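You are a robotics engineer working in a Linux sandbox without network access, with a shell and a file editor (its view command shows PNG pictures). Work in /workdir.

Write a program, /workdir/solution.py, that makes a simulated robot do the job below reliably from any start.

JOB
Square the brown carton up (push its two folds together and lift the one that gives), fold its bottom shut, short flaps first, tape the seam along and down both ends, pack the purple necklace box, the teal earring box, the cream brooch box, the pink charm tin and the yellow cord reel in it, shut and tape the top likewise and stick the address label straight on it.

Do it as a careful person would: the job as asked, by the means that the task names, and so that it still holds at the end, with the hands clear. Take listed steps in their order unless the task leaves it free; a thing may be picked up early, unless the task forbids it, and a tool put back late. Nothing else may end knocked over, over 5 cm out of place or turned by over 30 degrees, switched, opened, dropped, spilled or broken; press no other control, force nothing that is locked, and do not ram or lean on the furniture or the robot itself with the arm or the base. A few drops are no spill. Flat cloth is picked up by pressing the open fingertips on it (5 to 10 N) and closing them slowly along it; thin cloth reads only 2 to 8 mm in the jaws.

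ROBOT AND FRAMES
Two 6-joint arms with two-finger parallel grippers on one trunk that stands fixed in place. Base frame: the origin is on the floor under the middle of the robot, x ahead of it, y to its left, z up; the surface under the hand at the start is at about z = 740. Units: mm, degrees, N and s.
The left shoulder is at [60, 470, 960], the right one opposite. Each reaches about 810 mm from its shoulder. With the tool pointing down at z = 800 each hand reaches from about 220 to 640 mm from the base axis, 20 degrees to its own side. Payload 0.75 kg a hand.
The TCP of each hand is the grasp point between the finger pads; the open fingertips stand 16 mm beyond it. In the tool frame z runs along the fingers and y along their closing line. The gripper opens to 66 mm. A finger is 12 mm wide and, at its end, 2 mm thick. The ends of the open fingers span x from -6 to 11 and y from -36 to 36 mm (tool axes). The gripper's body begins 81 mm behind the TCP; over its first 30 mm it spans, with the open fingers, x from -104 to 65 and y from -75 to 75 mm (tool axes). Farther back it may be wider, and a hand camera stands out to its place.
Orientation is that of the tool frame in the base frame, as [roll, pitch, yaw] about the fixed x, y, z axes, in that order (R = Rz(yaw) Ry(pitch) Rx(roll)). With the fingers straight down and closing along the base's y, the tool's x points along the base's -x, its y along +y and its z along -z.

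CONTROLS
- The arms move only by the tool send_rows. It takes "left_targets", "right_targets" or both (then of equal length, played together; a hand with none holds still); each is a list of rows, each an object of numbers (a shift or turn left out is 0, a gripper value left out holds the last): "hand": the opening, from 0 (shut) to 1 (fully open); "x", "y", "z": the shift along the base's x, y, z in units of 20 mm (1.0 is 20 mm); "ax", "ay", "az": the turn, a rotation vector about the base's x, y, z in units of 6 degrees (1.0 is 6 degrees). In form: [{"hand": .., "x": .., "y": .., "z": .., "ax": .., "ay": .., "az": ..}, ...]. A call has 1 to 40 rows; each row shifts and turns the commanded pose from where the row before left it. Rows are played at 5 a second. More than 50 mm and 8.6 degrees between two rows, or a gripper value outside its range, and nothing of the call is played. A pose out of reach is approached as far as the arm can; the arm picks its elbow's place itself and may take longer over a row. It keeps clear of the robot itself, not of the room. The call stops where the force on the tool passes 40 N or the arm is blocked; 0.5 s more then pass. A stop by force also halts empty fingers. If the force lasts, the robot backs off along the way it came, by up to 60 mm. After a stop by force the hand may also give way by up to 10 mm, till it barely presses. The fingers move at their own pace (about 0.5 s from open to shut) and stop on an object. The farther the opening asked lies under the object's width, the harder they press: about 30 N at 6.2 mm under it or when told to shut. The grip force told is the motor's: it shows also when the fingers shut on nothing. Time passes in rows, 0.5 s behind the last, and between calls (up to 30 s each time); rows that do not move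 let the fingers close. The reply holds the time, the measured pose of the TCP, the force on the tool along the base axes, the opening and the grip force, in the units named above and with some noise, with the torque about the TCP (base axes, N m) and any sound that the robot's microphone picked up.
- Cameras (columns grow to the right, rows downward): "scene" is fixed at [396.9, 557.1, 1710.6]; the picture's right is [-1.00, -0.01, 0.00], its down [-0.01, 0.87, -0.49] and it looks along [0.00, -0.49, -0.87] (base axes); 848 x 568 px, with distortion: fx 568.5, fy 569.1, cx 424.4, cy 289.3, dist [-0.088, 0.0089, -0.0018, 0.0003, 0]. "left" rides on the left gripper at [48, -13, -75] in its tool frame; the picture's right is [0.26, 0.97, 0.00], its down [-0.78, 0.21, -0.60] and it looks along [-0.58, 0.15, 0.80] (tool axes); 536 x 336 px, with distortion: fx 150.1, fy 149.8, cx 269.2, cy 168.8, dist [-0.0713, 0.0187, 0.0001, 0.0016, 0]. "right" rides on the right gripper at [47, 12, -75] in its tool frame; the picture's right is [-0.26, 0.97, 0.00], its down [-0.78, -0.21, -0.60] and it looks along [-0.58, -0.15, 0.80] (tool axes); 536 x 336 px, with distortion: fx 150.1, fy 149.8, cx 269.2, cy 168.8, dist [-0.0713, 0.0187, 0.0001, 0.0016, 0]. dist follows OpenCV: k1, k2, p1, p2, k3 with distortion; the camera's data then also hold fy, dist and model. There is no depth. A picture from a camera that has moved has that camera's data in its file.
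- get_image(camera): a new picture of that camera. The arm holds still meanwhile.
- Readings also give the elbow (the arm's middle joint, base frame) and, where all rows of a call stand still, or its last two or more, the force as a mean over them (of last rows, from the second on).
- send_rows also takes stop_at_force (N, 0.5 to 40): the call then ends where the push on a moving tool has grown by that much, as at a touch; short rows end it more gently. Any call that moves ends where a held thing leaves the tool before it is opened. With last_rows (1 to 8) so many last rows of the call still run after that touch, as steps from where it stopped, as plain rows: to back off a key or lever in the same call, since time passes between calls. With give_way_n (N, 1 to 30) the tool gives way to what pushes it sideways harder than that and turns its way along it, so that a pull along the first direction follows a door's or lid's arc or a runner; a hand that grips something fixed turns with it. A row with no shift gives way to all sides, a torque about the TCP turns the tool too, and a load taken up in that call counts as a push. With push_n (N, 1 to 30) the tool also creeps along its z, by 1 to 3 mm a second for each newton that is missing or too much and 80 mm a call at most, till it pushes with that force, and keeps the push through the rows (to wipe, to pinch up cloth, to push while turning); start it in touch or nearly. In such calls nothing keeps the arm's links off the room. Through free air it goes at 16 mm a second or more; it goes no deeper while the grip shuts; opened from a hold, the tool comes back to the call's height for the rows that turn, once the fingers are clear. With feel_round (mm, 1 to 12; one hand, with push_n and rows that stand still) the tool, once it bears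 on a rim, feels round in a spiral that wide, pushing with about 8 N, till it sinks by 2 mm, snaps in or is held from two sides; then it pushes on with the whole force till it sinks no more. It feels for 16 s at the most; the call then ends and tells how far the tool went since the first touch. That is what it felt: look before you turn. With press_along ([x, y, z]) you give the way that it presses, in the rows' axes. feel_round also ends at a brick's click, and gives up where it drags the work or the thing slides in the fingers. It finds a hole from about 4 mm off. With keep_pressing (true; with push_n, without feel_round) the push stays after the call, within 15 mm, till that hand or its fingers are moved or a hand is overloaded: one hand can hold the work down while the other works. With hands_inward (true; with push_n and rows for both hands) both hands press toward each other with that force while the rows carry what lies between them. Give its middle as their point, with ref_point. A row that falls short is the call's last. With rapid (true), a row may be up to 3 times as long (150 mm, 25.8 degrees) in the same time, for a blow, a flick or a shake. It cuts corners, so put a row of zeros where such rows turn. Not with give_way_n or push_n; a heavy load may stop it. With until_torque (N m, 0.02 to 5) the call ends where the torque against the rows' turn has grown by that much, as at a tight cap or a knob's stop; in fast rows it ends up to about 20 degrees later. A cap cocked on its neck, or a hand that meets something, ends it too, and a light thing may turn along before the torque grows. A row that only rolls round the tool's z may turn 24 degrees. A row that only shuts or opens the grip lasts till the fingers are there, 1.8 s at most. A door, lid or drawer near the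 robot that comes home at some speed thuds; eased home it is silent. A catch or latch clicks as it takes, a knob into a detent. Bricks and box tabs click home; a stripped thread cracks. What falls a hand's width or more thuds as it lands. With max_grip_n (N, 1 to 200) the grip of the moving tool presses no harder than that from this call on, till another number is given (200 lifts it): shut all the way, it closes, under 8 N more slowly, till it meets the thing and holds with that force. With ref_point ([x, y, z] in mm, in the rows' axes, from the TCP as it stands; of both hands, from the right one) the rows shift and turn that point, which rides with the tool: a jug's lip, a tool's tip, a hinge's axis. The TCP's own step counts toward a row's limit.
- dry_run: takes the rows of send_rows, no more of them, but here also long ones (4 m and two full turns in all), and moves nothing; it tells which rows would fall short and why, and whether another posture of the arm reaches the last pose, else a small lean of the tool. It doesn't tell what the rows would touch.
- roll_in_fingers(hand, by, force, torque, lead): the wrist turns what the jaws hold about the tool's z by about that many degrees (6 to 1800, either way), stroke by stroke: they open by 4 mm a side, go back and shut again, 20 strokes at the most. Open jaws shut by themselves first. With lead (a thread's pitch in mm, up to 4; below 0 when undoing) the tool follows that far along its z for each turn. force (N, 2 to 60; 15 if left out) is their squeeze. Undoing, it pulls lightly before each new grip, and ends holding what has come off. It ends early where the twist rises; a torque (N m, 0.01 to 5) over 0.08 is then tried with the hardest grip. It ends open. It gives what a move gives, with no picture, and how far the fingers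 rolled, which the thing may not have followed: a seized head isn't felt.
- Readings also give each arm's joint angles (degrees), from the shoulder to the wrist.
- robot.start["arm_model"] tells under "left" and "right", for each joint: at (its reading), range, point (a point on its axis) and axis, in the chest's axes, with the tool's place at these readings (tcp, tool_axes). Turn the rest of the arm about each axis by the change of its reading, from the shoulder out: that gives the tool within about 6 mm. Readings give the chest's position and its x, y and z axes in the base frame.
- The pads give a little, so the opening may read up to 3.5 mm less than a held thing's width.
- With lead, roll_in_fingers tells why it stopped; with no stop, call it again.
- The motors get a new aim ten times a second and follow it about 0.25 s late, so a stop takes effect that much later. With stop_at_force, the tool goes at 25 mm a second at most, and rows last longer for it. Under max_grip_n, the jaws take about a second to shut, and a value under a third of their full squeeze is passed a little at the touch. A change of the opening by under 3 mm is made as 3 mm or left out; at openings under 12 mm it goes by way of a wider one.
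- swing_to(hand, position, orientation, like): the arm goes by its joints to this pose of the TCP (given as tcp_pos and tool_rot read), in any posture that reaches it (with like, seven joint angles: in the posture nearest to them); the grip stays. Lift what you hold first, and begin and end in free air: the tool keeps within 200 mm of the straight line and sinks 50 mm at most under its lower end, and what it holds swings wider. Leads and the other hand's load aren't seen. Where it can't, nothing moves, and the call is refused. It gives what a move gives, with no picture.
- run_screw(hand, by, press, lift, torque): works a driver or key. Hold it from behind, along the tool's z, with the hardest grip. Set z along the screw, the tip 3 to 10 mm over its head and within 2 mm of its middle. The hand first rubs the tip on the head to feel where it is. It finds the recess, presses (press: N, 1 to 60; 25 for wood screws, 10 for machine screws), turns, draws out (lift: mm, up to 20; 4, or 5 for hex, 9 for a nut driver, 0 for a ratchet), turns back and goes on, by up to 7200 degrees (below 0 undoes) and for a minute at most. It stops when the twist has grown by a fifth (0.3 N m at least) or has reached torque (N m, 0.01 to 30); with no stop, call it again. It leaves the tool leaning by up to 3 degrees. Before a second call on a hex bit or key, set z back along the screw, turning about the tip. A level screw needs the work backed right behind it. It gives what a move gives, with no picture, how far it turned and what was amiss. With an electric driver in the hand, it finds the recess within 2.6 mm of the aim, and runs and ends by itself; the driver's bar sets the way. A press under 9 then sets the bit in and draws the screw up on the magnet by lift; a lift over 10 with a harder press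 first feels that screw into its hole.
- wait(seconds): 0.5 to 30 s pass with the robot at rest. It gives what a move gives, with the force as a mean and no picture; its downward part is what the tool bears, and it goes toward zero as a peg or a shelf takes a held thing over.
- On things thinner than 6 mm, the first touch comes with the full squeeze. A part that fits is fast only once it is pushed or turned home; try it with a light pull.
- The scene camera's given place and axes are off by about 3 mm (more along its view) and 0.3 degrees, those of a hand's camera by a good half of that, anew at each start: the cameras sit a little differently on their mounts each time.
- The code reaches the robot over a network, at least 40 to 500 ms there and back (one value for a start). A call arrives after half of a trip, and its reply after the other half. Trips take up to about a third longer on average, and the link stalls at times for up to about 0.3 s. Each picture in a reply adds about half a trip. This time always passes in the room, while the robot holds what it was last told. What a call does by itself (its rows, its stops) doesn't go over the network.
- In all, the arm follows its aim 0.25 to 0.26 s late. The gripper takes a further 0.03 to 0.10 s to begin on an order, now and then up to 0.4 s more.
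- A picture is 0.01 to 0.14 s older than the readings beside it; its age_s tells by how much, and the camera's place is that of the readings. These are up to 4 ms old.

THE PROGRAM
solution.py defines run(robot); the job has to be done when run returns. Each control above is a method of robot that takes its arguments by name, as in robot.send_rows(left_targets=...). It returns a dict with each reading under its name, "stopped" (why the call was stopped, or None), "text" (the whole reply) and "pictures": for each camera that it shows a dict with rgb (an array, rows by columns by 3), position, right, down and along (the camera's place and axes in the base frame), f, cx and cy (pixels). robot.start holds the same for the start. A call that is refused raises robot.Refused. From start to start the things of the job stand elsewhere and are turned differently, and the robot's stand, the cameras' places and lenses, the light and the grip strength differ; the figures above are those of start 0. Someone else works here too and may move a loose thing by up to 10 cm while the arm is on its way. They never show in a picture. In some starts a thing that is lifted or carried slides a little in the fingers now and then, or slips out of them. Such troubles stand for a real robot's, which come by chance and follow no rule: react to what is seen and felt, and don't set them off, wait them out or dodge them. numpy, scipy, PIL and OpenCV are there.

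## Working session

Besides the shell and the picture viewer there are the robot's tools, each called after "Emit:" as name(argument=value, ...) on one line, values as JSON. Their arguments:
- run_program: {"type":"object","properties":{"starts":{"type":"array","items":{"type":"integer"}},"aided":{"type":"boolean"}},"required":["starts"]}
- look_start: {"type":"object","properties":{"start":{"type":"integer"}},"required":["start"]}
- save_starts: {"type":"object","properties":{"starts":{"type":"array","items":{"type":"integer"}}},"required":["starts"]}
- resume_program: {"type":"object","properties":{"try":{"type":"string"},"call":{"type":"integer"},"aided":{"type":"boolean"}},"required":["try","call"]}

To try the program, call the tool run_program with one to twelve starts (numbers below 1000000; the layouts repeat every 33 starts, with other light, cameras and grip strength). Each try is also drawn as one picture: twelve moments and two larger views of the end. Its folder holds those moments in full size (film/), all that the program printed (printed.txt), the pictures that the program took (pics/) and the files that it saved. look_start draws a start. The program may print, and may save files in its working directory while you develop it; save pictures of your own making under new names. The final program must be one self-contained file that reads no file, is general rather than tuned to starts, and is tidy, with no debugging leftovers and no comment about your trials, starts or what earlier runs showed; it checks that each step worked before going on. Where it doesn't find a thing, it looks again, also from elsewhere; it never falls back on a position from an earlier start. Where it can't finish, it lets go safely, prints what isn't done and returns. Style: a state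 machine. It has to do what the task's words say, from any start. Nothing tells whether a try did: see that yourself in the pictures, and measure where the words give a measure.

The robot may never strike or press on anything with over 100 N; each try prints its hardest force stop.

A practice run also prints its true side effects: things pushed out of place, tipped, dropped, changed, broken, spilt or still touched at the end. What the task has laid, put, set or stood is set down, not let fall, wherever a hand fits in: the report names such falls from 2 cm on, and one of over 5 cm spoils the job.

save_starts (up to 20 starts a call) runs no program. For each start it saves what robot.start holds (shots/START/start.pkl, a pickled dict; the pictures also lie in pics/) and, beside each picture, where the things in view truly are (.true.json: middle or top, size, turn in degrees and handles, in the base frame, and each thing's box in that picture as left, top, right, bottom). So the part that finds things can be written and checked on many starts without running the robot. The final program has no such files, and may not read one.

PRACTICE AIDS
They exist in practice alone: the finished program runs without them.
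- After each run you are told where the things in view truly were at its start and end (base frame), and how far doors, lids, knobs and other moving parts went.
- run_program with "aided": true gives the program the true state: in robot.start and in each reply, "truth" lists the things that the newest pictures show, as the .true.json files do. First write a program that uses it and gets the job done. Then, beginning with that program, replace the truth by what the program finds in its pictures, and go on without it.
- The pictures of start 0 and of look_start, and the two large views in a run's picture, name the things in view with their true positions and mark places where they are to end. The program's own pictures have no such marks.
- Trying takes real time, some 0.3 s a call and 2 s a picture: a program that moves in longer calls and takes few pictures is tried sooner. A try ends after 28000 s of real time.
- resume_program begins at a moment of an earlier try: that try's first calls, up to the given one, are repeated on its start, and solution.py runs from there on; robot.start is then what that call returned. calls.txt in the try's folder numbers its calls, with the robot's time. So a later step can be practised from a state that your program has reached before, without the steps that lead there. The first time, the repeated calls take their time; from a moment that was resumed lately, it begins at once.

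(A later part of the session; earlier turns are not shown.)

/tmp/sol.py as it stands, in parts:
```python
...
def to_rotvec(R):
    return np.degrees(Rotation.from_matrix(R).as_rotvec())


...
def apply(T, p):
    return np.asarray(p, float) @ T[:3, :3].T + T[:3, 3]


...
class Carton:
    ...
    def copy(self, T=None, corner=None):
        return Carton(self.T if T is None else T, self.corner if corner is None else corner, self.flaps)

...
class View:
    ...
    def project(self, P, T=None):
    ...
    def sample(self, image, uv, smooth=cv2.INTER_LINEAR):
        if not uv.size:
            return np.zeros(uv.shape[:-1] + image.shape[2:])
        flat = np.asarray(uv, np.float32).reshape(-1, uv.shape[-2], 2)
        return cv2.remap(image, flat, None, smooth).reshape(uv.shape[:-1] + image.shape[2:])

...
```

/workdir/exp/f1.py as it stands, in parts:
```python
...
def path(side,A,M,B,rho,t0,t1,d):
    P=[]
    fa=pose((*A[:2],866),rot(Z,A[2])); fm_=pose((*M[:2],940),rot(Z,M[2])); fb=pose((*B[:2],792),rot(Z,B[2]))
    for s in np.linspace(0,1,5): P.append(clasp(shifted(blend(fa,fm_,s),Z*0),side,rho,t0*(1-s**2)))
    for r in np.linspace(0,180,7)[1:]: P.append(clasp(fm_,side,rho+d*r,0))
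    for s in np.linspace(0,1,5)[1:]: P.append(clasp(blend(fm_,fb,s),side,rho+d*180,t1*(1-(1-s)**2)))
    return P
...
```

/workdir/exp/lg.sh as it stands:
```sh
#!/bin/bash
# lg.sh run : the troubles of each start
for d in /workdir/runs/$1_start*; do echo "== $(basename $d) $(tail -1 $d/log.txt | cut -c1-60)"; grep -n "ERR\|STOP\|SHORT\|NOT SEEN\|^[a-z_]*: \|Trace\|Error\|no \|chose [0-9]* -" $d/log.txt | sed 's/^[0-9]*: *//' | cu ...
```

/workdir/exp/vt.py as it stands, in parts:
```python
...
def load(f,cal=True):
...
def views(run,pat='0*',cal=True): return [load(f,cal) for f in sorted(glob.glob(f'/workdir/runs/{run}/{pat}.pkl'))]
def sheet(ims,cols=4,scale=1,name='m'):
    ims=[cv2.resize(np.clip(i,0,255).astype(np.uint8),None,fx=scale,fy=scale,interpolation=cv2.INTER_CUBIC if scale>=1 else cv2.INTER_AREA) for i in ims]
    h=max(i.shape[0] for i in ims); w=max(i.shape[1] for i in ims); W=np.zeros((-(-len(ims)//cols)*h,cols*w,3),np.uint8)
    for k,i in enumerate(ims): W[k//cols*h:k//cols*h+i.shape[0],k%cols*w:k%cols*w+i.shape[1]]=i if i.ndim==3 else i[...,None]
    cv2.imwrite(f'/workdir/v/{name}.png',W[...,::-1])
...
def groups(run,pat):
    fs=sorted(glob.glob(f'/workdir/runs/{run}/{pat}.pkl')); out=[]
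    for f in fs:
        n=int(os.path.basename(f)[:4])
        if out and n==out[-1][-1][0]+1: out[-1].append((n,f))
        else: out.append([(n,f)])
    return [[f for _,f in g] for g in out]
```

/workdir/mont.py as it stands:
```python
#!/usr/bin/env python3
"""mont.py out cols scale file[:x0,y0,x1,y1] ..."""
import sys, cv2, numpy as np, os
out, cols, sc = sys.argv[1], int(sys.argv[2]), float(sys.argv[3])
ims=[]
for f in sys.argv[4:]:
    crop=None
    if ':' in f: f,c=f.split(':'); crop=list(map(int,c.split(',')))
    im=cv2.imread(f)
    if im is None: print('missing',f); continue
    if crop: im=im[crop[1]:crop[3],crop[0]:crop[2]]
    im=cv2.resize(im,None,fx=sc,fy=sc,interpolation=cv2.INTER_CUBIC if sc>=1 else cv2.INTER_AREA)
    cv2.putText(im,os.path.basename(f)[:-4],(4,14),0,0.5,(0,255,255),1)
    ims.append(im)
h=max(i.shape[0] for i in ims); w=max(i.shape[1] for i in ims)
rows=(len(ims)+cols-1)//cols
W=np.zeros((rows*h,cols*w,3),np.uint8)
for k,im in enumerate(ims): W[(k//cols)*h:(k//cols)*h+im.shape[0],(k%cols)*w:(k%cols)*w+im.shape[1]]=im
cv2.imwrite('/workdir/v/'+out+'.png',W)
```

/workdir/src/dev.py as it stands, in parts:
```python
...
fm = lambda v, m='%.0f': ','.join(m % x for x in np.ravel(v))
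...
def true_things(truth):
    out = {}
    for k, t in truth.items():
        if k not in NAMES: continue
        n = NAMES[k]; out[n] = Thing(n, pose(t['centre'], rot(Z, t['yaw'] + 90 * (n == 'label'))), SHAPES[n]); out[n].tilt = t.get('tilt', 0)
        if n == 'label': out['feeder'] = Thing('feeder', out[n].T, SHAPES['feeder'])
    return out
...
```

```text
truly, at the start (base frame, mm): brown carton middle [430.0, 40.0, 742.0], turned -90.0 degrees; purple necklace box middle [336.0, 312.0, 765.0], turned 116.0 degrees; brown carton inside top [385.0, 40.0, 818.0], turned -90.0 degrees; teal earring box middle [446.0, 318.0, 767.0], turned 116.0 degrees; cream brooch box middle [401.0, 400.0, 766.0], turned 116.0 degrees; pink charm tin middle [534.0, 366.0, 768.0], turned 119.0 degrees; yellow cord reel middle [489.0, 448.0, 769.0], turned 119.0 degrees; address label middle [354.0, -460.0, 815.0], turned -90.0 degrees; brown carton back bottom flap middle [341.0, -110.0, 751.0], turned to 0.0 degrees (shut 90.0, open 0.0); brown carton back wall middle [430.0, -110.0, 751.0], turned to 178.0 degrees (shut 90.0, open 0.0); brown carton front bottom flap middle [341.0, 40.0, 742.0], turned to 0.0 degrees (shut 90.0, open 0.0); brown carton left bottom flap middle [345.0, 75.0, 748.0], turned to 0.0 degrees (shut 90.0, open 0.0); brown carton left wall middle [430.0, 75.0, 748.0], turned to 2.0 degrees (shut 90.0, open 0.0); brown carton back top flap middle [519.0, -110.0, 751.0], turned to 0.0 degrees (shut 90.0, open 0.0); grey project board middle [428.0, 362.0, 745.0], turned 119.0 degrees; brown carton front top flap middle [519.0, 40.0, 742.0], turned to 0.0 degrees (shut 90.0, open 0.0)
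truly, at the end (base frame, mm): brown carton middle [330.0, -122.0, 792.0], turned 144.0 degrees; address label middle [391.0, -41.0, 845.0], turned 54.0 degrees; brown carton front top flap middle [352.0, -91.0, 843.0], turned to 90.3 degrees (shut 90.0, open 0.0); brown carton left top flap middle [432.0, -103.0, 836.0], turned to 94.2 degrees (shut 90.0, open 0.0); brown carton back top flap middle [393.0, -25.0, 843.0], turned to 90.5 degrees (shut 90.0, open 0.0); brown carton right top flap middle [314.0, -13.0, 835.0], turned to 95.9 degrees (shut 90.0, open 0.0); brown carton left wall middle [463.0, -124.0, 792.0], turned to 87.5 degrees (shut 90.0, open 0.0); red tape gun middle [476.0, -293.0, 769.0], turned -1.0 degrees; brown carton right wall middle [282.0, 8.0, 792.0], turned to 87.5 degrees (shut 90.0, open 0.0); grey project board middle [428.0, 362.0, 745.0], turned 119.0 degrees; label feeder middle [380.0, -460.0, 777.0], turned -90.0 degrees; brown carton back wall middle [415.0, 6.0, 792.0], turned to 92.5 degrees (shut 90.0, open 0.0)
truly, parts that move: brown carton back bottom flap turns from 90 (shut) to 0 (open) degrees: 0 at the start, -0.3 to 90.4 on the way, 90.2 at the end; brown carton back wall turns from 90 (shut) to 0 (open) degrees: 178 at the start, 45 to 178 on the way, 92.5 at the end; brown carton front bottom flap turns from 90 (shut) to 0 (open) degrees: 0 at the start, -1.7 to 90.4 on the way, 90 at the end; brown carton left bottom flap turns from 90 (shut) to 0 (open) degrees: 0 at the start, -0.5 to 159.1 on the way, 89.7 at the end; brown carton left wall turns from 90 (shut) to 0 (open) degrees: 2 at the start, 2 to 135 on the way, 87.5 at the end; brown carton back top flap turns from 90 (shut) to 0 (open) degrees: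 0 at the start, -116.9 to 90.5 on the way, 90.5 at the end; brown carton front top flap turns from 90 (shut) to 0 (open) degrees: 0 at the start, -117 to 90.5 on the way, 90.3 at the end; brown carton left top flap turns from 90 (shut) to 0 (open) degrees: 0 at the start, 0 to 158 on the way, 94.2 at the end
None [-1, 1] 5 True

start 22: the program ran to its end; ended at 1506 s after 775 calls; force stops 0; side effects: none; picture: runs/104_start22/film.png
truly, at the start (base frame, mm): brown carton middle [409.0, 80.0, 742.0], turned -109.0 degrees; purple necklace box middle [601.0, 398.0, 765.0], turned -83.0 degrees; brown carton inside top [367.0, 94.0, 818.0], turned -109.0 degrees; teal earring box middle [494.0, 428.0, 767.0], turned -83.0 degrees; cream brooch box middle [510.0, 335.0, 766.0], turned -83.0 degrees; pink charm tin middle [396.0, 411.0, 768.0], turned -80.0 degrees; yellow cord reel middle [412.0, 318.0, 769.0], turned -80.0 degrees; address label middle [347.0, -483.0, 815.0], turned -103.0 degrees; brown carton back bottom flap middle [277.0, -33.0, 751.0], turned to 0.0 degrees (shut 90.0, open 0.0); brown carton back wall middle [361.0, -62.0, 751.0], turned to 178.0 degrees (shut 90.0, open 0.0); brown carton front bottom flap middle [325.0, 109.0, 742.0], turned to 0.0 degrees (shut 90.0, open 0.0); brown carton left bottom flap middle [340.0, 141.0, 748.0], turned to 0.0 degrees (shut 90.0, open 0.0); brown carton left wall middle [420.0, 113.0, 748.0], turned to 2.0 degrees (shut 90.0, open 0.0); brown carton back top flap middle [445.0, -90.0, 751.0], turned to 0.0 degrees (shut 90.0, open 0.0); brown carton front top flap middle [493.0, 52.0, 742.0], turned to 0.0 degrees (shut 90.0, open 0.0); brown carton left top flap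 middle [501.0, 86.0, 748.0], turned to 0.0 degrees (shut 90.0, open 0.0)
truly, at the end (base frame, mm): brown carton middle [328.0, -119.0, 792.0], turned 145.0 degrees; address label middle [388.0, -36.0, 845.0], turned 54.0 degrees; brown carton front top flap middle [350.0, -87.0, 843.0], turned to 90.3 degrees (shut 90.0, open 0.0); brown carton left top flap middle [429.0, -98.0, 836.0], turned to 94.8 degrees (shut 90.0, open 0.0); brown carton back top flap middle [390.0, -21.0, 843.0], turned to 90.4 degrees (shut 90.0, open 0.0); brown carton right top flap middle [311.0, -10.0, 836.0], turned to 94.0 degrees (shut 90.0, open 0.0); brown carton right wall middle [279.0, 11.0, 792.0], turned to 87.5 degrees (shut 90.0, open 0.0); red tape gun middle [488.0, -298.0, 769.0], turned 9.0 degrees; brown carton back wall middle [412.0, 10.0, 792.0], turned to 92.5 degrees (shut 90.0, open 0.0); label feeder middle [373.0, -489.0, 777.0], turned -103.0 degrees; grey project board middle [497.0, 380.0, 745.0], turned -80.0 degrees
truly, parts that move: brown carton back bottom flap turns from 90 (shut) to 0 (open) degrees: 0 at the start, 0 to 90.5 on the way, 90.3 at the end; brown carton back wall turns from 90 (shut) to 0 (open) degrees: 178 at the start, 45 to 178 on the way, 92.5 at the end; brown carton front bottom flap turns from 90 (shut) to 0 (open) degrees: 0 at the start, -1.7 to 90.4 on the way, 90 at the end; brown carton left bottom flap turns from 90 (shut) to 0 (open) degrees: 0 at the start, -1 to 159.8 on the way, 89.7 at the end; brown carton left wall turns from 90 (shut) to 0 (open) degrees: 2 at the start, 2 to 135 on the way, 87.5 at the end; brown carton back top flap turns from 90 (shut) to 0 (open) degrees: 0 at the start, -113.7 to 90.4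 on the way, 90.4 at the end; brown carton front top flap turns from 90 (shut) to 0 (open) degrees: 0 at the start, -115.3 to 90.4 on the way, 90.3 at the end; brown carton left top flap turns from 90 (shut) to 0 (open) degrees: 0 at the start, 0 to 159.1 on the way, 94.8 at the end
None [-1, 1] 5 True

start 23: the program ran to its end; ended at 1697 s after 870 calls; force stops 0; side effects: none; picture: runs/104_start23/film.png
truly, at the start (base frame, mm): brown carton middle [430.0, 40.0, 742.0], turned -90.0 degrees; purple necklace box middle [641.0, 285.0, 765.0], turned -104.0 degrees; brown carton inside top [385.0, 40.0, 818.0], turned -90.0 degrees; teal earring box middle [552.0, 352.0, 767.0], turned -105.0 degrees; cream brooch box middle [534.0, 260.0, 766.0], turned -104.0 degrees; pink charm tin middle [454.0, 372.0, 768.0], turned -102.0 degrees; yellow cord reel middle [436.0, 280.0, 769.0], turned -102.0 degrees; address label middle [354.0, -460.0, 815.0], turned -90.0 degrees; brown carton back bottom flap middle [341.0, -110.0, 751.0], turned to 0.0 degrees (shut 90.0, open 0.0); brown carton back wall middle [430.0, -110.0, 751.0], turned to 178.0 degrees (shut 90.0, open 0.0); brown carton front bottom flap middle [341.0, 40.0, 742.0], turned to 0.0 degrees (shut 90.0, open 0.0); brown carton left bottom flap middle [345.0, 75.0, 748.0], turned to 0.0 degrees (shut 90.0, open 0.0); grey project board middle [538.0, 306.0, 745.0], turned -102.0 degrees; brown carton left wall middle [430.0, 75.0, 748.0], turned to 2.0 degrees (shut 90.0, open 0.0); brown carton back top flap middle [519.0, -110.0, 751.0], turned to 0.0 degrees (shut 90.0, open 0.0); brown carton front top flap middle [519.0, 40.0, 742.0], turned to 0.0 degrees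 (shut 90.0, open 0.0)
truly, at the end (base frame, mm): brown carton middle [326.0, -117.0, 792.0], turned 144.0 degrees; address label middle [387.0, -33.0, 845.0], turned 55.0 degrees; brown carton front top flap middle [348.0, -86.0, 843.0], turned to 90.3 degrees (shut 90.0, open 0.0); brown carton left top flap middle [427.0, -97.0, 836.0], turned to 94.6 degrees (shut 90.0, open 0.0); brown carton back top flap middle [388.0, -20.0, 843.0], turned to 90.4 degrees (shut 90.0, open 0.0); brown carton right top flap middle [309.0, -9.0, 836.0], turned to 95.4 degrees (shut 90.0, open 0.0); brown carton left wall middle [459.0, -118.0, 792.0], turned to 87.5 degrees (shut 90.0, open 0.0); brown carton right wall middle [277.0, 12.0, 792.0], turned to 87.5 degrees (shut 90.0, open 0.0); red tape gun middle [480.0, -299.0, 769.0], turned -3.0 degrees; label feeder middle [380.0, -460.0, 777.0], turned -90.0 degrees; brown carton back wall middle [410.0, 11.0, 792.0], turned to 92.5 degrees (shut 90.0, open 0.0); grey project board middle [538.0, 306.0, 745.0], turned -102.0 degrees
truly, parts that move: brown carton back bottom flap turns from 90 (shut) to 0 (open) degrees: 0 at the start, -1.6 to 90.5 on the way, 90 at the end; brown carton back wall turns from 90 (shut) to 0 (open) degrees: 178 at the start, 45 to 178 on the way, 92.5 at the end; brown carton front bottom flap turns from 90 (shut) to 0 (open) degrees: 0 at the start, -0.8 to 90.5 on the way, 90 at the end; brown carton left bottom flap turns from 90 (shut) to 0 (open) degrees: 0 at the start, -0.5 to 160 on the way, 89.7 at the end; brown carton left wall turns from 90 (shut) to 0 (open) degrees: 2 at the start, 2 to 135 on the way, 87.5 at the end; brown carton back top flap turns from 90 (shut)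 to 0 (open) degrees: 0 at the start, -116.4 to 90.5 on the way, 90.4 at the end; brown carton front top flap turns from 90 (shut) to 0 (open) degrees: 0 at the start, -118 to 90.4 on the way, 90.3 at the end; brown carton left top flap turns from 90 (shut) to 0 (open) degrees: 0 at the start, 0 to 158.5 on the way, 94.6 at the end
None [-1, 1] 5 True
```

```bash
cd /workdir; for d in runs/104_start*; do cp $d/things.pkl layouts/${d##*start}.pkl; done; exp/lg.sh 104 130 10
```

```text
== 104_start12 The carton is packed, taped and labelled.
[196] c=368,-65,867 yaw=144 th=87 fl=40,99,51,97 off=2/2 0.29 ERR -1,-1,1 0 th 0 fl -9,3,1,1
[289] gun ERR 0,0,0 moved 5 0.297
[441] held brooch box moved 3/3 0.17 ERR -1,-0,0
[473] held charm tin moved 4/0 0.21 ERR -2,-1,-4
== 104_start13 Not done: taping the bottom, packing the necklace box, packi
[141] CARTON NOT SEEN
[146] CARTON NOT SEEN
[151] CARTON NOT SEEN
[155] no carton
[167] CARTON NOT SEEN
[172] CARTON NOT SEEN
[177] CARTON NOT SEEN
[182] CARTON NOT SEEN
[186] no carton
[198] CARTON NOT SEEN
== 104_start14 The carton is packed, taped and labelled.
[290] gun ERR 1,-0,0 moved 8 0.192
[442] held brooch box moved 1/1 0.08 ERR -0,-1,0
== 104_start15 The carton is packed, taped and labelled.
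[439] held brooch box moved 1/2 0.16 ERR 2,-2,-0
[472] held charm tin moved 3/0 0.20 ERR -1,-3,-3
[512] SHORT | L p=337,1,880 e=-0,-1,6 r=-0,0,0 F=-1,4,-9 j=45
[693] gun ERR -0,-0,0 moved 8 0.220
== 104_start16 The carton is packed, taped and labelled.
fetch_gun: the jaws have missed, and read 56 mm
[237] gun ERR 0,0,0 moved 9 0.171
[250] STOP stopped in row 1 (right hand): the force on the tool passed its limit at 40 N (the reading
fetch_gun: stopped in row 1 (right hand): the force on the tool passed its limit at 40 N
[276] gun ERR 0,1,0 moved 14 0.122
[362] gun ERR 0,0,0 moved 10 0.174
[442] held necklace box moved 4/3 0.17 ERR 1,1,2
[457] necklace box ERR 1,-1,0 moved 5 0.239
[539] held brooch box moved 2/2 0.16 ERR 0,-0,-0
[787] gun ERR 0,0,0 moved 7 0.229
== 104_start17 The carton is packed, taped and labelled.
[410] held earring box moved 3/2 0.18 ERR 0,-0,-3
[440] c=362,10,792 yaw=-36 th=90 fl=-68,0,-68,1 off=4/0 0.27 ERR 2,-3,0 0 th 2 fl 1,0,1,1
[443] held brooch box moved 1/2 0.09 ERR -1,-2,-3
[475] held charm tin moved 4/1 0.17 ERR -3,-4,-4
[509] c=362,10,792 yaw=-36 th=90 fl=-68,0,-68,1 off=5/0 0.28 ERR 2,-4,0 0 th 2 fl 1,0,1,0
[512] held cord reel moved 2/1 0.13 ERR -2,-2,-2
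[695] gun ERR 1,-1,0 moved 6 0.265
== 104_start18 Not done: taping the bottom, packing the necklace box, packi
[57] STOP stopped in row 6 (right hand): the force on the tool passed its limit at 40 N (the reading
make_room: stopped in row 6 (right hand): the force on the tool passed its limit at 40 N
[226] STOP stopped in row 8 (right hand): the held thing left the tool; the commanded pose is now the
fetch_gun: stopped in row 8 (right hand): the held thing left the tool; the commanded pose is now the measured one
[252] gun ERR -2,0,0 moved 34 0.089
[256] chose 5 -5.4
[263] SHORT | R p=339,-222,823 e=-0,2,53 r=-0,-0,-0 F=-5,-7,6 j=66
fetch_gun: the right hand stops 53 mm short
[287] chose 3 -6.8
[294] SHORT | R p=337,-227,825 e=-1,1,55 r=-0,0,-0 F=-1,-4,6 j=66
== 104_start19 The carton is packed, taped and labelled.
[181] SHORT | L p=425,27,971 e=-2,1,-5 r=0,0,-0 F=9,-9,3 j=0
[199] c=370,-64,867 yaw=144 th=87 fl=39,98,51,96 off=3/2 0.29 ERR 0,-0,1 0 th 0 fl -11,2,0,-0
[236] held gun moved 2/2 0.38 ERR 5,-4,-5
[266] held gun moved 2/2 0.33 ERR 5,-9,1
[291] gun ERR 0,-1,0 moved 8 0.228
[444] HELD NOT SEEN
[448] SHORT | L p=338,5,869 e=-2,3,-5 r=1,0,0 F=9,-11,1 j=48
[699] gun ERR 0,-1,0 moved 12 0.166
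== 104_start20 The carton is packed, taped and labelled.
[282] gun ERR -0,-0,0 moved 7 0.227
[428] held earring box moved 4/2 0.21 ERR 1,2,-1
[460] HELD NOT SEEN
[546] SHORT | R p=468,-62,893 e=-2,-2,-5 r=-0,0,0 F=13,12,2 j=0
[662] held gun moved 4/2 0.36 ERR -6,-1,5
[708] gun ERR 1,-1,0 moved 12 0.272
== 104_start21 The carton is packed, taped and labelled.
[306] gun ERR 0,-0,0 moved 11 0.246
[456] HELD NOT SEEN
[488] held charm tin moved 5/1 0.21 ERR -2,-3,-4
[521] held cord reel moved 4/2 0.14 ERR -2,-1,-2
[702] gun ERR 0,-0,0 moved 5 0.274
== 104_start22 The carton is packed, taped and labelled.
[270] gun ERR 1,1,0 moved 6 0.206
[421] held brooch box moved 2/3 0.09 ERR -2,-1,1
[453] held charm tin moved 5/1 0.22 ERR -1,-1,-2
[486] held cord reel moved 3/2 0.20 ERR -2,-1,-2
[672] gun ERR 1,0,0 moved 8 0.189
[702] c=382,-32,792 yaw=-35 th=89 fl=90,97,90,95 off=24/0 0.18+ ERR 12,20,-0 0 th 1 fl -0,0,-0,1
lay_label: the carton has been moved
== 104_start23 The carton is packed, taped and labelled.
[246] STOP stopped in row 4 (right hand): the held thing left the tool; the commanded pose is now the
fetch_gun: stopped in row 4 (right hand): the held thing left the tool; the commanded pose is now the measured one
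[272] gun ERR 0,-1,0 moved 13 0.181
[357] gun ERR -0,-1,0 moved 8 0.246
[540] held brooch box moved 2/2 0.13 ERR 1,-1,-1
[786] gun ERR -0,-1,0 moved 5 0.232
```

```bash
cd /workdir/runs; head -42 104_start13/log.txt | cut -c1-190; echo; sed -n 1,12p 104_start18/log.txt | cut -c1-170; grep -n -A16 "t=.* fetch_gun" 104_start18/log.txt | head -24 | cut -c1-170; echo; grep -A32 "t=.* fetch_gun" 104_start16/log.txt | head -30 | cut -c1-170; echo;  grep -A12 "t=.* fetch_gun" 104_start23/log.txt | head -14 | cut -c1-170
```

```text
    [43] easel 672.4,-106.9 -2.01 0.30
    [43] weak board 0.060
    [43] stand 3.2,0.4,-0.3
grip [16.9, 18.9]
G 0.4,3.3,-0.7 errors 0,0 0,-0 -0,-0 0,-0 -1,-1 0,2 0,0 -1,0
    [48] c=418,-65,748 yaw=86 th=3 fl=0,0,0,0 off=2/0 0.21 
[49] t=129 make_room
    [49] room -19.1 11.6 380.0,-60.0 80.0
    [49] ((7, 0), (7, 0)) 14.8
    [65] c=383,-61,748 yaw=81 th=3 fl=0,0,0,0 off=3/1 0.25 
[66] t=153 make_room
[67] t=154 square
    [79] {l:414.8,130.1,746.7 r:353.0,-250.6,746.8} [11, 7]
    [80] {l:414.8,130.1,746.7 r:354.3,-246.2,747.9} [11, 7]
    [81] {l:414.8,130.1,746.7 r:355.4,-243.2,745.3} [10, 12]
    [82] {l:417.5,129.2,747.2 r:355.8,-242.8,745.3} [6, 18]
    [83] {l:415.5,125.4,747.7 r:354.1,-238.6,745.6} [17, 17]
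    [86] pinched {l:746.5 r:744.8} {l:407.3,126.2,748.2 r:348.9,-236.4,762.9} [23, 20]
    [93] heard: thud
    [103] c=381,-28,749 yaw=80 th=4 fl=0,0,0,0 off=99/10 0.26+ 
[104] t=254 make_room
[105] t=255 square
    [117] {l:414.7,164.9,746.9 r:349.6,-217.2,747.7} [11, 7]
    [118] {l:414.7,164.9,746.9 r:350.1,-212.8,747.9} [11, 11]
    [119] {l:414.9,164.9,746.9 r:349.1,-210.7,745.7} [11, 13]
    [120] {l:415.1,164.9,746.9 r:350.2,-207.8,745.8} [11, 15]
    [121] {l:412.3,160.3,747.3 r:349.2,-203.0,747.0} [10, 15]
    [124] pinched {l:746.3 r:744.9} {l:404.9,162.1,747.3 r:344.2,-199.4,765.8} [23, 15]
    [141] CARTON NOT SEEN
    [146] CARTON NOT SEEN
    [151] CARTON NOT SEEN
The carton is not where it was.
    [155] no carton
[156] t=427 recover
    [167] CARTON NOT SEEN
    [172] CARTON NOT SEEN
    [177] CARTON NOT SEEN
    [182] CARTON NOT SEEN
The carton is not where it was.
    [186] no carton
[187] t=579 recover
    [198] CARTON NOT SEEN

    [43] easel 668.4,-13.5 -3.84 0.22
    [43] stand 0.8,-0.0,0.4
grip [26.0, 25.9]
G 2.5,1.2,-0.2 errors -1,-0 0,-0 0,-0 0,-0 -0,-0 2,2 -0,1 -1,-0
    [48] c=369,24,748 yaw=86 th=4 fl=0,0,0,0 off=3/0 0.23 
[49] t=114 make_room
    [49] room -8.0 0.4 380.0,30.0 80.0
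    [49] ((7, 0), (7, 0)) 21.5
    [57] STOP stopped in row 6 (right hand): the force on the tool passed its limit at 40 N (the reading
make_room: stopped in row 6 (right hand): the force on the tool passed its limit at 40 N
[58] t=128 recover
    [67] c=380,24,746 yaw=82 th=2 fl=0,0,0,0 off=6/2 0.21 
36:[207] t=399 fetch_gun
37-    [212] chose 0 7
38-    [226] STOP stopped in row 8 (right hand): the held thing left the tool; the commanded pose is now the
39-fetch_gun: stopped in row 8 (right hand): the held thing left the tool; the commanded pose is now the measured one
40-[227] t=430 recover
41-    [238] c=366,-55,867 yaw=145 th=87 fl=50,93,45,92 off=8/0 0.27 
42-    [246] c=367,-54,867 yaw=145 th=87 fl=49,95,49,92 off=1/0 0.30 
43:[247] t=460 fetch_gun
44-    [252] gun ERR -2,0,0 moved 34 0.089
45-    [256] chose 5 -5.4
46-  [263] SHORT | R p=339,-222,823 e=-0,2,53 r=-0,-0,-0 F=-5,-7,6 j=66
47-fetch_gun: the right hand stops 53 mm short
48-[264] t=481 recover
49-    [274] c=366,-55,867 yaw=145 th=87 fl=50,95,49,94 off=1/0 0.29 
50-    [281] c=367,-54,867 yaw=145 th=87 fl=49,95,49,92 off=1/0 0.31 
51:[282] t=507 fetch_gun
52-    [287] chose 3 -6.8
53-  [294] SHORT | R p=337,-227,825 e=-1,1,55 r=-0,0,-0 F=-1,-4,6 j=66
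54-fetch_gun: the right hand stops 55 mm short
55-[295] t=525 recover
56-    [305] c=366,-54,867 yaw=145 th=86 fl=49,94,50,92 off=1/0 0.25 
57-    [313] c=367,-54,867 yaw=145 th=87 fl=49,95,49,92 off=1/0 0.30 
58:[314] t=552 fetch_gun
59-    [319] chose 1 -8.6

[195] t=398 fetch_gun
    [200] chose 5 7
fetch_gun: the jaws have missed, and read 56 mm
[214] t=427 recover
    [225] c=373,-59,867 yaw=144 th=88 fl=51,96,50,96 off=0/0 0.27 
    [231] c=372,-59,867 yaw=144 th=88 fl=51,97,51,95 off=0/0 0.29 
[232] t=455 fetch_gun
    [237] gun ERR 0,0,0 moved 9 0.171
    [237] chose 3 7
    [250] STOP stopped in row 1 (right hand): the force on the tool passed its limit at 40 N (the reading
fetch_gun: stopped in row 1 (right hand): the force on the tool passed its limit at 40 N
[251] t=483 recover
    [262] c=373,-59,867 yaw=144 th=88 fl=51,96,50,95 off=0/0 0.26 
    [270] c=372,-59,867 yaw=144 th=88 fl=51,96,51,95 off=0/0 0.29 
[271] t=512 fetch_gun
    [276] gun ERR 0,1,0 moved 14 0.122
    [276] chose 0 7
[293] t=545 hold_flaps
[302] t=567 tape_far_end
    [308] roll ((125.0, -38, 205.0),) -17 0.0 rips 1 F 30.2
    [309] roll ((125.0, -10, 205.0),) -17 0.0 rips 1 F 14.1
    [310] roll ((125.0, 2, 205.0),) -17 0.0 rips 1 F 13.8
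[316] t=596 tape_seam
    [318] roll ((104.0, 11.5, 172.0),) 0.0 10 rips 1 F 20.7
    [319] roll ((22, 11.5, 163.42),) 0.0 10 rips 4 F 9.4
    [329] roll ((22, 11.5, 163.42),) 0.0 10 rips 1 F 17.8
    [331] roll ((-100.0, 11.5, 150.0),) 0.0 10 rips 7 F 18.2
[332] t=640 tape_near_end
    [339] roll ((-125.0, -6, 124.0),) 13 0.0 rips 1 F 32.1
    [340] roll ((-125.0, -46, 124.0),) 13 0.0 rips 2 F 7.0

[228] t=463 fetch_gun
    [233] chose 3 7
    [246] STOP stopped in row 4 (right hand): the held thing left the tool; the commanded pose is now the
fetch_gun: stopped in row 4 (right hand): the held thing left the tool; the commanded pose is now the measured one
[247] t=493 recover
    [258] c=368,-61,867 yaw=145 th=88 fl=50,96,49,95 off=0/0 0.30 
    [266] c=369,-61,867 yaw=145 th=88 fl=50,96,49,94 off=0/0 0.31 
[267] t=524 fetch_gun
    [272] gun ERR 0,-1,0 moved 13 0.181
    [272] chose 0 7
[289] t=558 hold_flaps
[298] t=581 tape_far_end
    [304] roll ((125.0, -38, 205.0),) -17 0.0 rips 1 F 30.9
    [305] roll ((125.0, -10, 205.0),) -17 0.0 rips 1 F 14.2
```

```bash
cd /workdir/runs; ls 104_start18 | grep -E "^02[0-5].*png" | tr '\n' ' '; echo; sed -n 214,227p 104_start18/calls.txt | cut -c1-150; echo; sed -n 204,214p 104_start16/calls.txt | cut -c1-150; cd ..; python3 mont.py m 3 0.85 runs/104_start18/0212r* runs/104_start18/0216r* runs/104_start18/0252r* runs/104_start16/0200r*.png runs/104_start16/0204r*.png runs/104_start16/0237r*.png runs/104_start16/0241r*.png runs/104_start23/0237r*.png runs/104_start23/0272r*.png 2>&1 | tail -1
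```

```text
0204s_check.png 0205l_check.png 0206r_check.png 0211s_fetch_gun.png 0212r_fetch_gun.png 0215s_fetch_gun.png 0216r_fetch_gun.png 0236s_recover.png 0237l_recover.png 0238r_recover.png 0244s_check.png 0245l_check.png 0246r_check.png 0251s_fetch_gun.png 0252r_fetch_gun.png 0255s_fetch_gun.png 0256r_fetch_gun.png 0259s_fetch_gun.png 
214 414.2 s wait
215 414.3 s get_image
216 414.5 s get_image
217 416.8 s send_rows
218 417.7 s send_rows
219 418.7 s send_rows
220 419.7 s send_rows
221 420.7 s send_rows
222 421.7 s send_rows
223 422.9 s send_rows
224 424.7 s send_rows
225 426.3 s send_rows
226 428.9 s send_rows
227 429.7 s send_rows

204 414.7 s get_image
205 416.7 s send_rows
206 417.7 s send_rows
207 418.8 s send_rows
208 419.8 s send_rows
209 420.8 s send_rows
210 421.8 s send_rows
211 422.8 s send_rows
212 424.2 s send_rows
213 425.8 s send_rows
214 426.6 s send_rows
missing runs/104_start18/0252r_fetch_gun.pkl
```

```bash
cd /workdir; python3 mont.py m 3 0.85 runs/104_start18/0212r*.png runs/104_start18/0216r*.png runs/104_start18/0252r*.png runs/104_start16/0200r*.png runs/104_start16/0204r*.png runs/104_start16/0237r*.png runs/104_start16/0241r*.png runs/104_start23/0237r*.png runs/104_start23/0272r*.png 2>&1 | tail -1; cd exp; python3 - <<'E'
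from vt import *
for run,cs in (('104_start18',(212,252,287)),('104_start16',(200,237,276)),('104_start23',(233,272))):
    for c in cs:
        v=views(run,'%04d*'%c)[0]; t=v.truth['red tape gun']; th=true_things(v.truth); print(run,c,t['centre'],t['yaw'],t['tilt'], 'label' in th and fm((inv(th['gun'].T)@th['label'].T)[:2,3]))
E
```

```text
104_start18 212 [417.0, -243.0, 769.0] 0.0 0 -89,-171
104_start18 252 [384.0, -238.0, 769.0] -19.0 0 4,-185
104_start18 287 [384.0, -238.0, 769.0] -19.0 0 4,-185
104_start16 200 [466.0, -310.0, 769.0] 1.0 0 -134,-154
104_start16 237 [469.0, -301.0, 769.0] 4.0 0 -145,-155
104_start16 276 [476.0, -290.0, 769.0] 2.0 0 -147,-171
104_start23 233 [461.0, -309.0, 769.0] 0.0 0 -107,-151
104_start23 272 [467.0, -298.0, 769.0] -2.0 0 -107,-166
```

View /workdir/v/m.png

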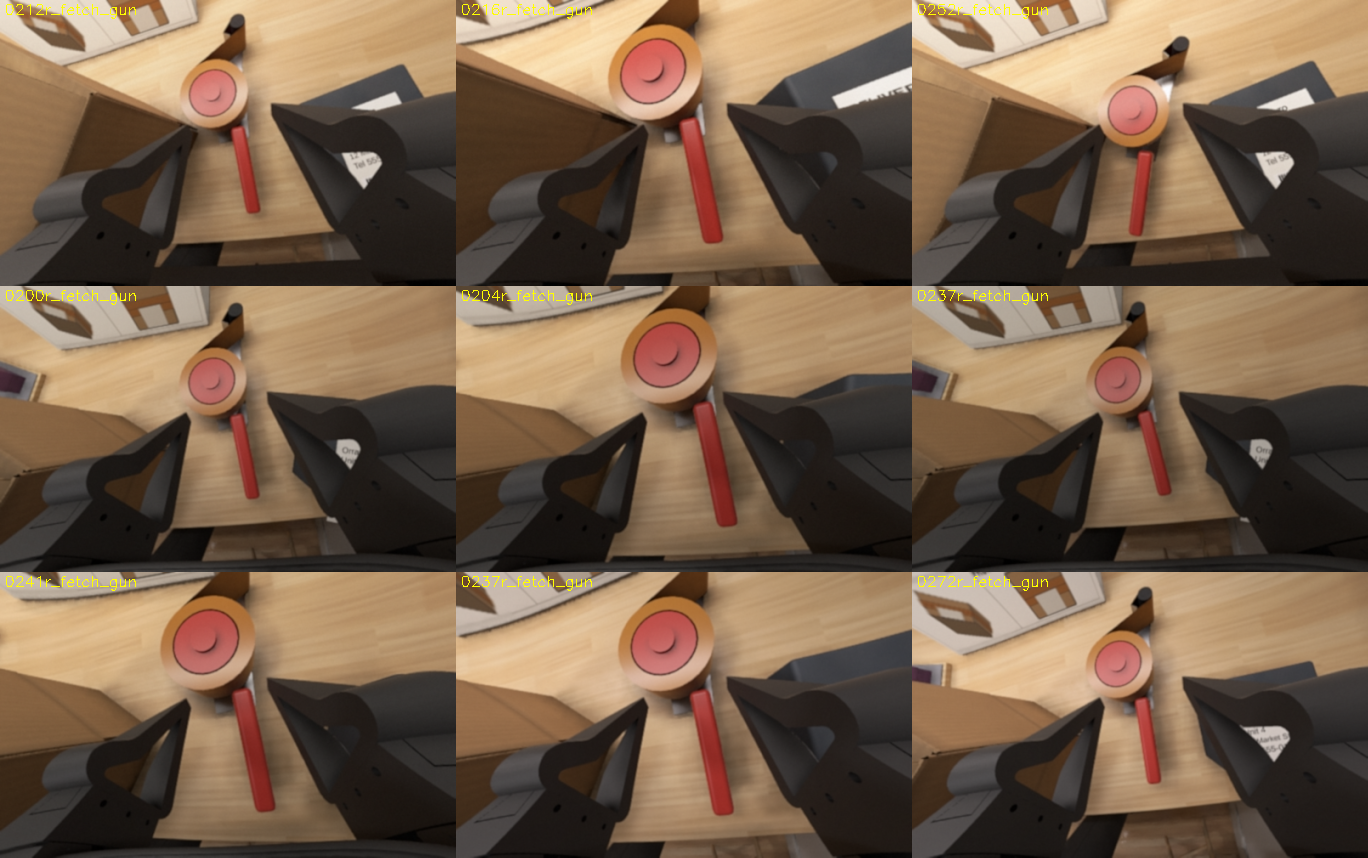

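```bash
cd /workdir/exp; cat > n5.py <<'E'
from vt import *
ims=[]
def top(v,T,z):
    xs=np.arange(-110,110,0.5); ys=np.arange(75,-85,-0.5)
    P=apply(T,np.dstack([*np.meshgrid(xs,ys),np.full((len(ys),len(xs)),z)])); im=v.sample(v.rgb,v.project(P)).copy()
    for x in range(-100,110,20):
        for y in range(-80,75,20): cv2.circle(im,(int((x+110)*2),int((75-y)*2)),1+(x==0 and y==0),(0,255,0),-1)
    for y in (16,-50): cv2.line(im,(int((-38+110)*2),int((75-y)*2)),(int((-28+110)*2),int((75-y)*2)),(0,0,255),2)
    return im
for run,cs in (('104_start18',(216,)),('104_start16',(204,))):
    for c in cs:
        v=views(run,'%04d*'%c)[0]; T=v.d['G']@true_things(v.truth)['gun'].T; ims.append(top(v,T,-25))
vs=views('104_start16','00[0-4]*r_survey'); vs.sort(key=lambda v: np.linalg.norm(v.T[:3,3]-T[:3,3]))
ims+=[top(v,T,-25) for v in vs[:4]]
sheet(ims,3)
E
python3 n5.py
```

```text
(no output)
```

View /workdir/v/m.png

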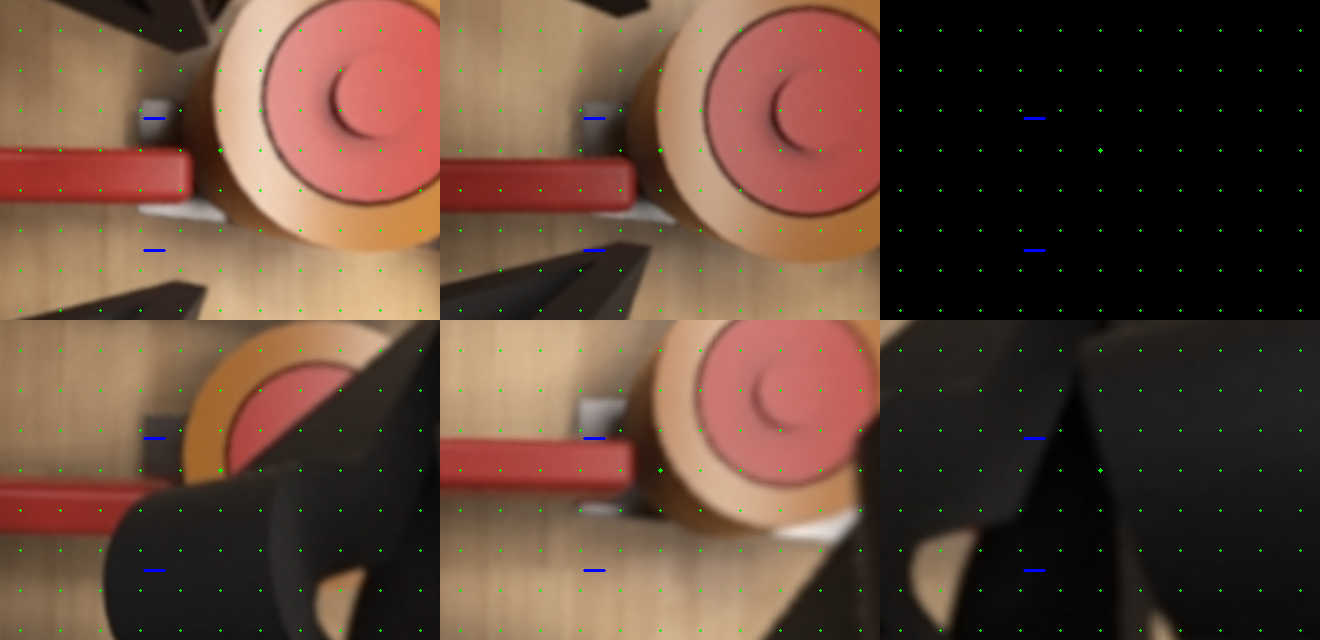

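```bash
cd /workdir/exp; cat > n6.py <<'E'
from vt import *
for r in sorted(glob.glob('/workdir/runs/104_*')):
    out=[]
    for g in groups(os.path.basename(r),'*hold_flaps'):
        d=pickle.load(open(g[0],'rb')); a=d['arm']['right']
        out.append(f"j={a.jaws:.1f} sq={a.squeeze:.0f} tip={fm(apply(inv(a.hold),(-4,0,16)))} r={fm(to_rotvec((GUN_GRIP@a.hold)[:3,:3]))}")
    print(r[-2:],*out,sep=' | ')
E
python3 n6.py; cd ..; python3 mont.py m 3 0.8 runs/104_start13/007[0-2]*_square.png runs/104_start13/010[1-3]*.png runs/104_start13/0139*.png runs/104_start13/014[01]*.png; sed -n 84,98p runs/104_start13/calls.txt | tr '\n' ' '; sed -n 122,137p runs/104_start13/calls.txt | tr '\n' ' '; grep -h pinched runs/104*/log.txt
```

```text
12 | j=21.8 sq=28 tip=-41,-17,-24 r=-0,10,0 | j=21.8 sq=28 tip=-37,-17,-24 r=-0,10,-0
13
14 | j=21.8 sq=33 tip=-35,-18,-26 r=-1,1,-0 | j=21.8 sq=34 tip=-37,-18,-25 r=-0,3,1
15 | j=21.8 sq=33 tip=-35,-17,-27 r=0,3,0 | j=21.8 sq=33 tip=-37,-17,-27 r=0,2,0
16 | j=21.9 sq=28 tip=-40,-18,-25 r=-0,8,1 | j=21.9 sq=27 tip=-35,-18,-24 r=-0,9,1
17 | j=21.6 sq=31 tip=-35,-17,-23 r=-0,11,1 | j=21.6 sq=31 tip=-36,-16,-26 r=-0,9,1
18
19 | j=22.0 sq=33 tip=-41,-17,-25 r=0,9,1 | j=22.0 sq=33 tip=-42,-17,-28 r=-0,6,1
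20 | j=22.0 sq=33 tip=-36,-17,-24 r=-0,3,1 | j=22.0 sq=33 tip=-39,-17,-25 r=-0,1,1
21 | j=21.8 sq=33 tip=-43,-17,-27 r=-0,8,1 | j=21.8 sq=33 tip=-37,-17,-26 r=-0,-0,-0
22 | j=21.9 sq=27 tip=-37,-17,-24 r=0,9,1 | j=21.9 sq=27 tip=-36,-17,-24 r=0,9,1
23 | j=22.0 sq=22 tip=-40,-18,-24 r=-0,8,0 | j=22.0 sq=22 tip=-37,-18,-23 r=-0,9,0
84 178.1 s send_rows 85 179.9 s send_rows 86 181.7 s send_rows 87 183.3 s send_rows 88 184.8 s send_rows 89 186.2 s send_rows 90 187.7 s send_rows 91 189.2 s send_rows 92 191.2 s send_rows 93 193.3 s send_rows 94 199.4 s send_rows 95 205.2 s send_rows 96 211.9 s send_rows 97 213.9 s send_rows 98 217.7 s send_rows 122 278.7 s send_rows 123 280.7 s send_rows 124 282.5 s send_rows 125 284.1 s send_rows 126 285.5 s send_rows 127 286.9 s send_rows 128 288.3 s send_rows 129 289.9 s send_rows 130 291.9 s send_rows 131 294.0 s send_rows 132 300.5 s send_rows 133 306.8 s send_rows 134 313.4 s send_rows 135 315.4 s send_rows 136 319.2 s send_rows 137 321.7 s send_rows     [87] pinched {l:744.6 r:744.2} {l:349.4,218.2,744.6 r:403.4,-147.0,760.5} [21, 23]
    [86] pinched {l:746.5 r:744.8} {l:407.3,126.2,748.2 r:348.9,-236.4,762.9} [23, 20]
    [124] pinched {l:746.3 r:744.9} {l:404.9,162.1,747.3 r:344.2,-199.4,765.8} [23, 15]
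    [87] pinched {l:745.1 r:744.0} {l:423.8,221.1,745.9 r:358.4,-141.5,760.0} [24, 16]
    [87] pinched {l:745.5 r:744.2} {l:387.6,203.3,745.7 r:392.9,-163.7,759.7} [20, 19]
    [87] pinched {l:744.0 r:745.9} {l:443.2,151.7,743.9 r:382.2,-212.2,760.9} [21, 20]
    [88] pinched {l:746.2 r:743.9} {l:427.7,186.1,746.7 r:369.3,-175.3,761.3} [25, 17]
    [99] pinched {l:745.7 r:746.2} {l:401.1,217.3,746.0 r:344.4,-143.9,763.3} [22, 14]
    [88] pinched {l:744.9 r:744.3} {l:370.4,149.6,745.6 r:374.1,-219.4,760.6} [20, 20]
    [87] pinched {l:747.1 r:745.6} {l:400.6,183.6,747.1 r:346.3,-180.3,763.3} [20, 16]
    [104] pinched {l:746.3 r:743.4} {l:442.5,159.2,746.5 r:384.3,-204.8,759.4} [24, 18]
    [70] pinched {l:744.6 r:745.8} {l:438.7,192.9,745.0 r:319.4,-155.4,761.4} [27, 14]
    [120] pinched {l:745.3 r:745.9} {l:445.6,159.7,745.5 r:384.0,-204.3,762.9} [25, 19]
```

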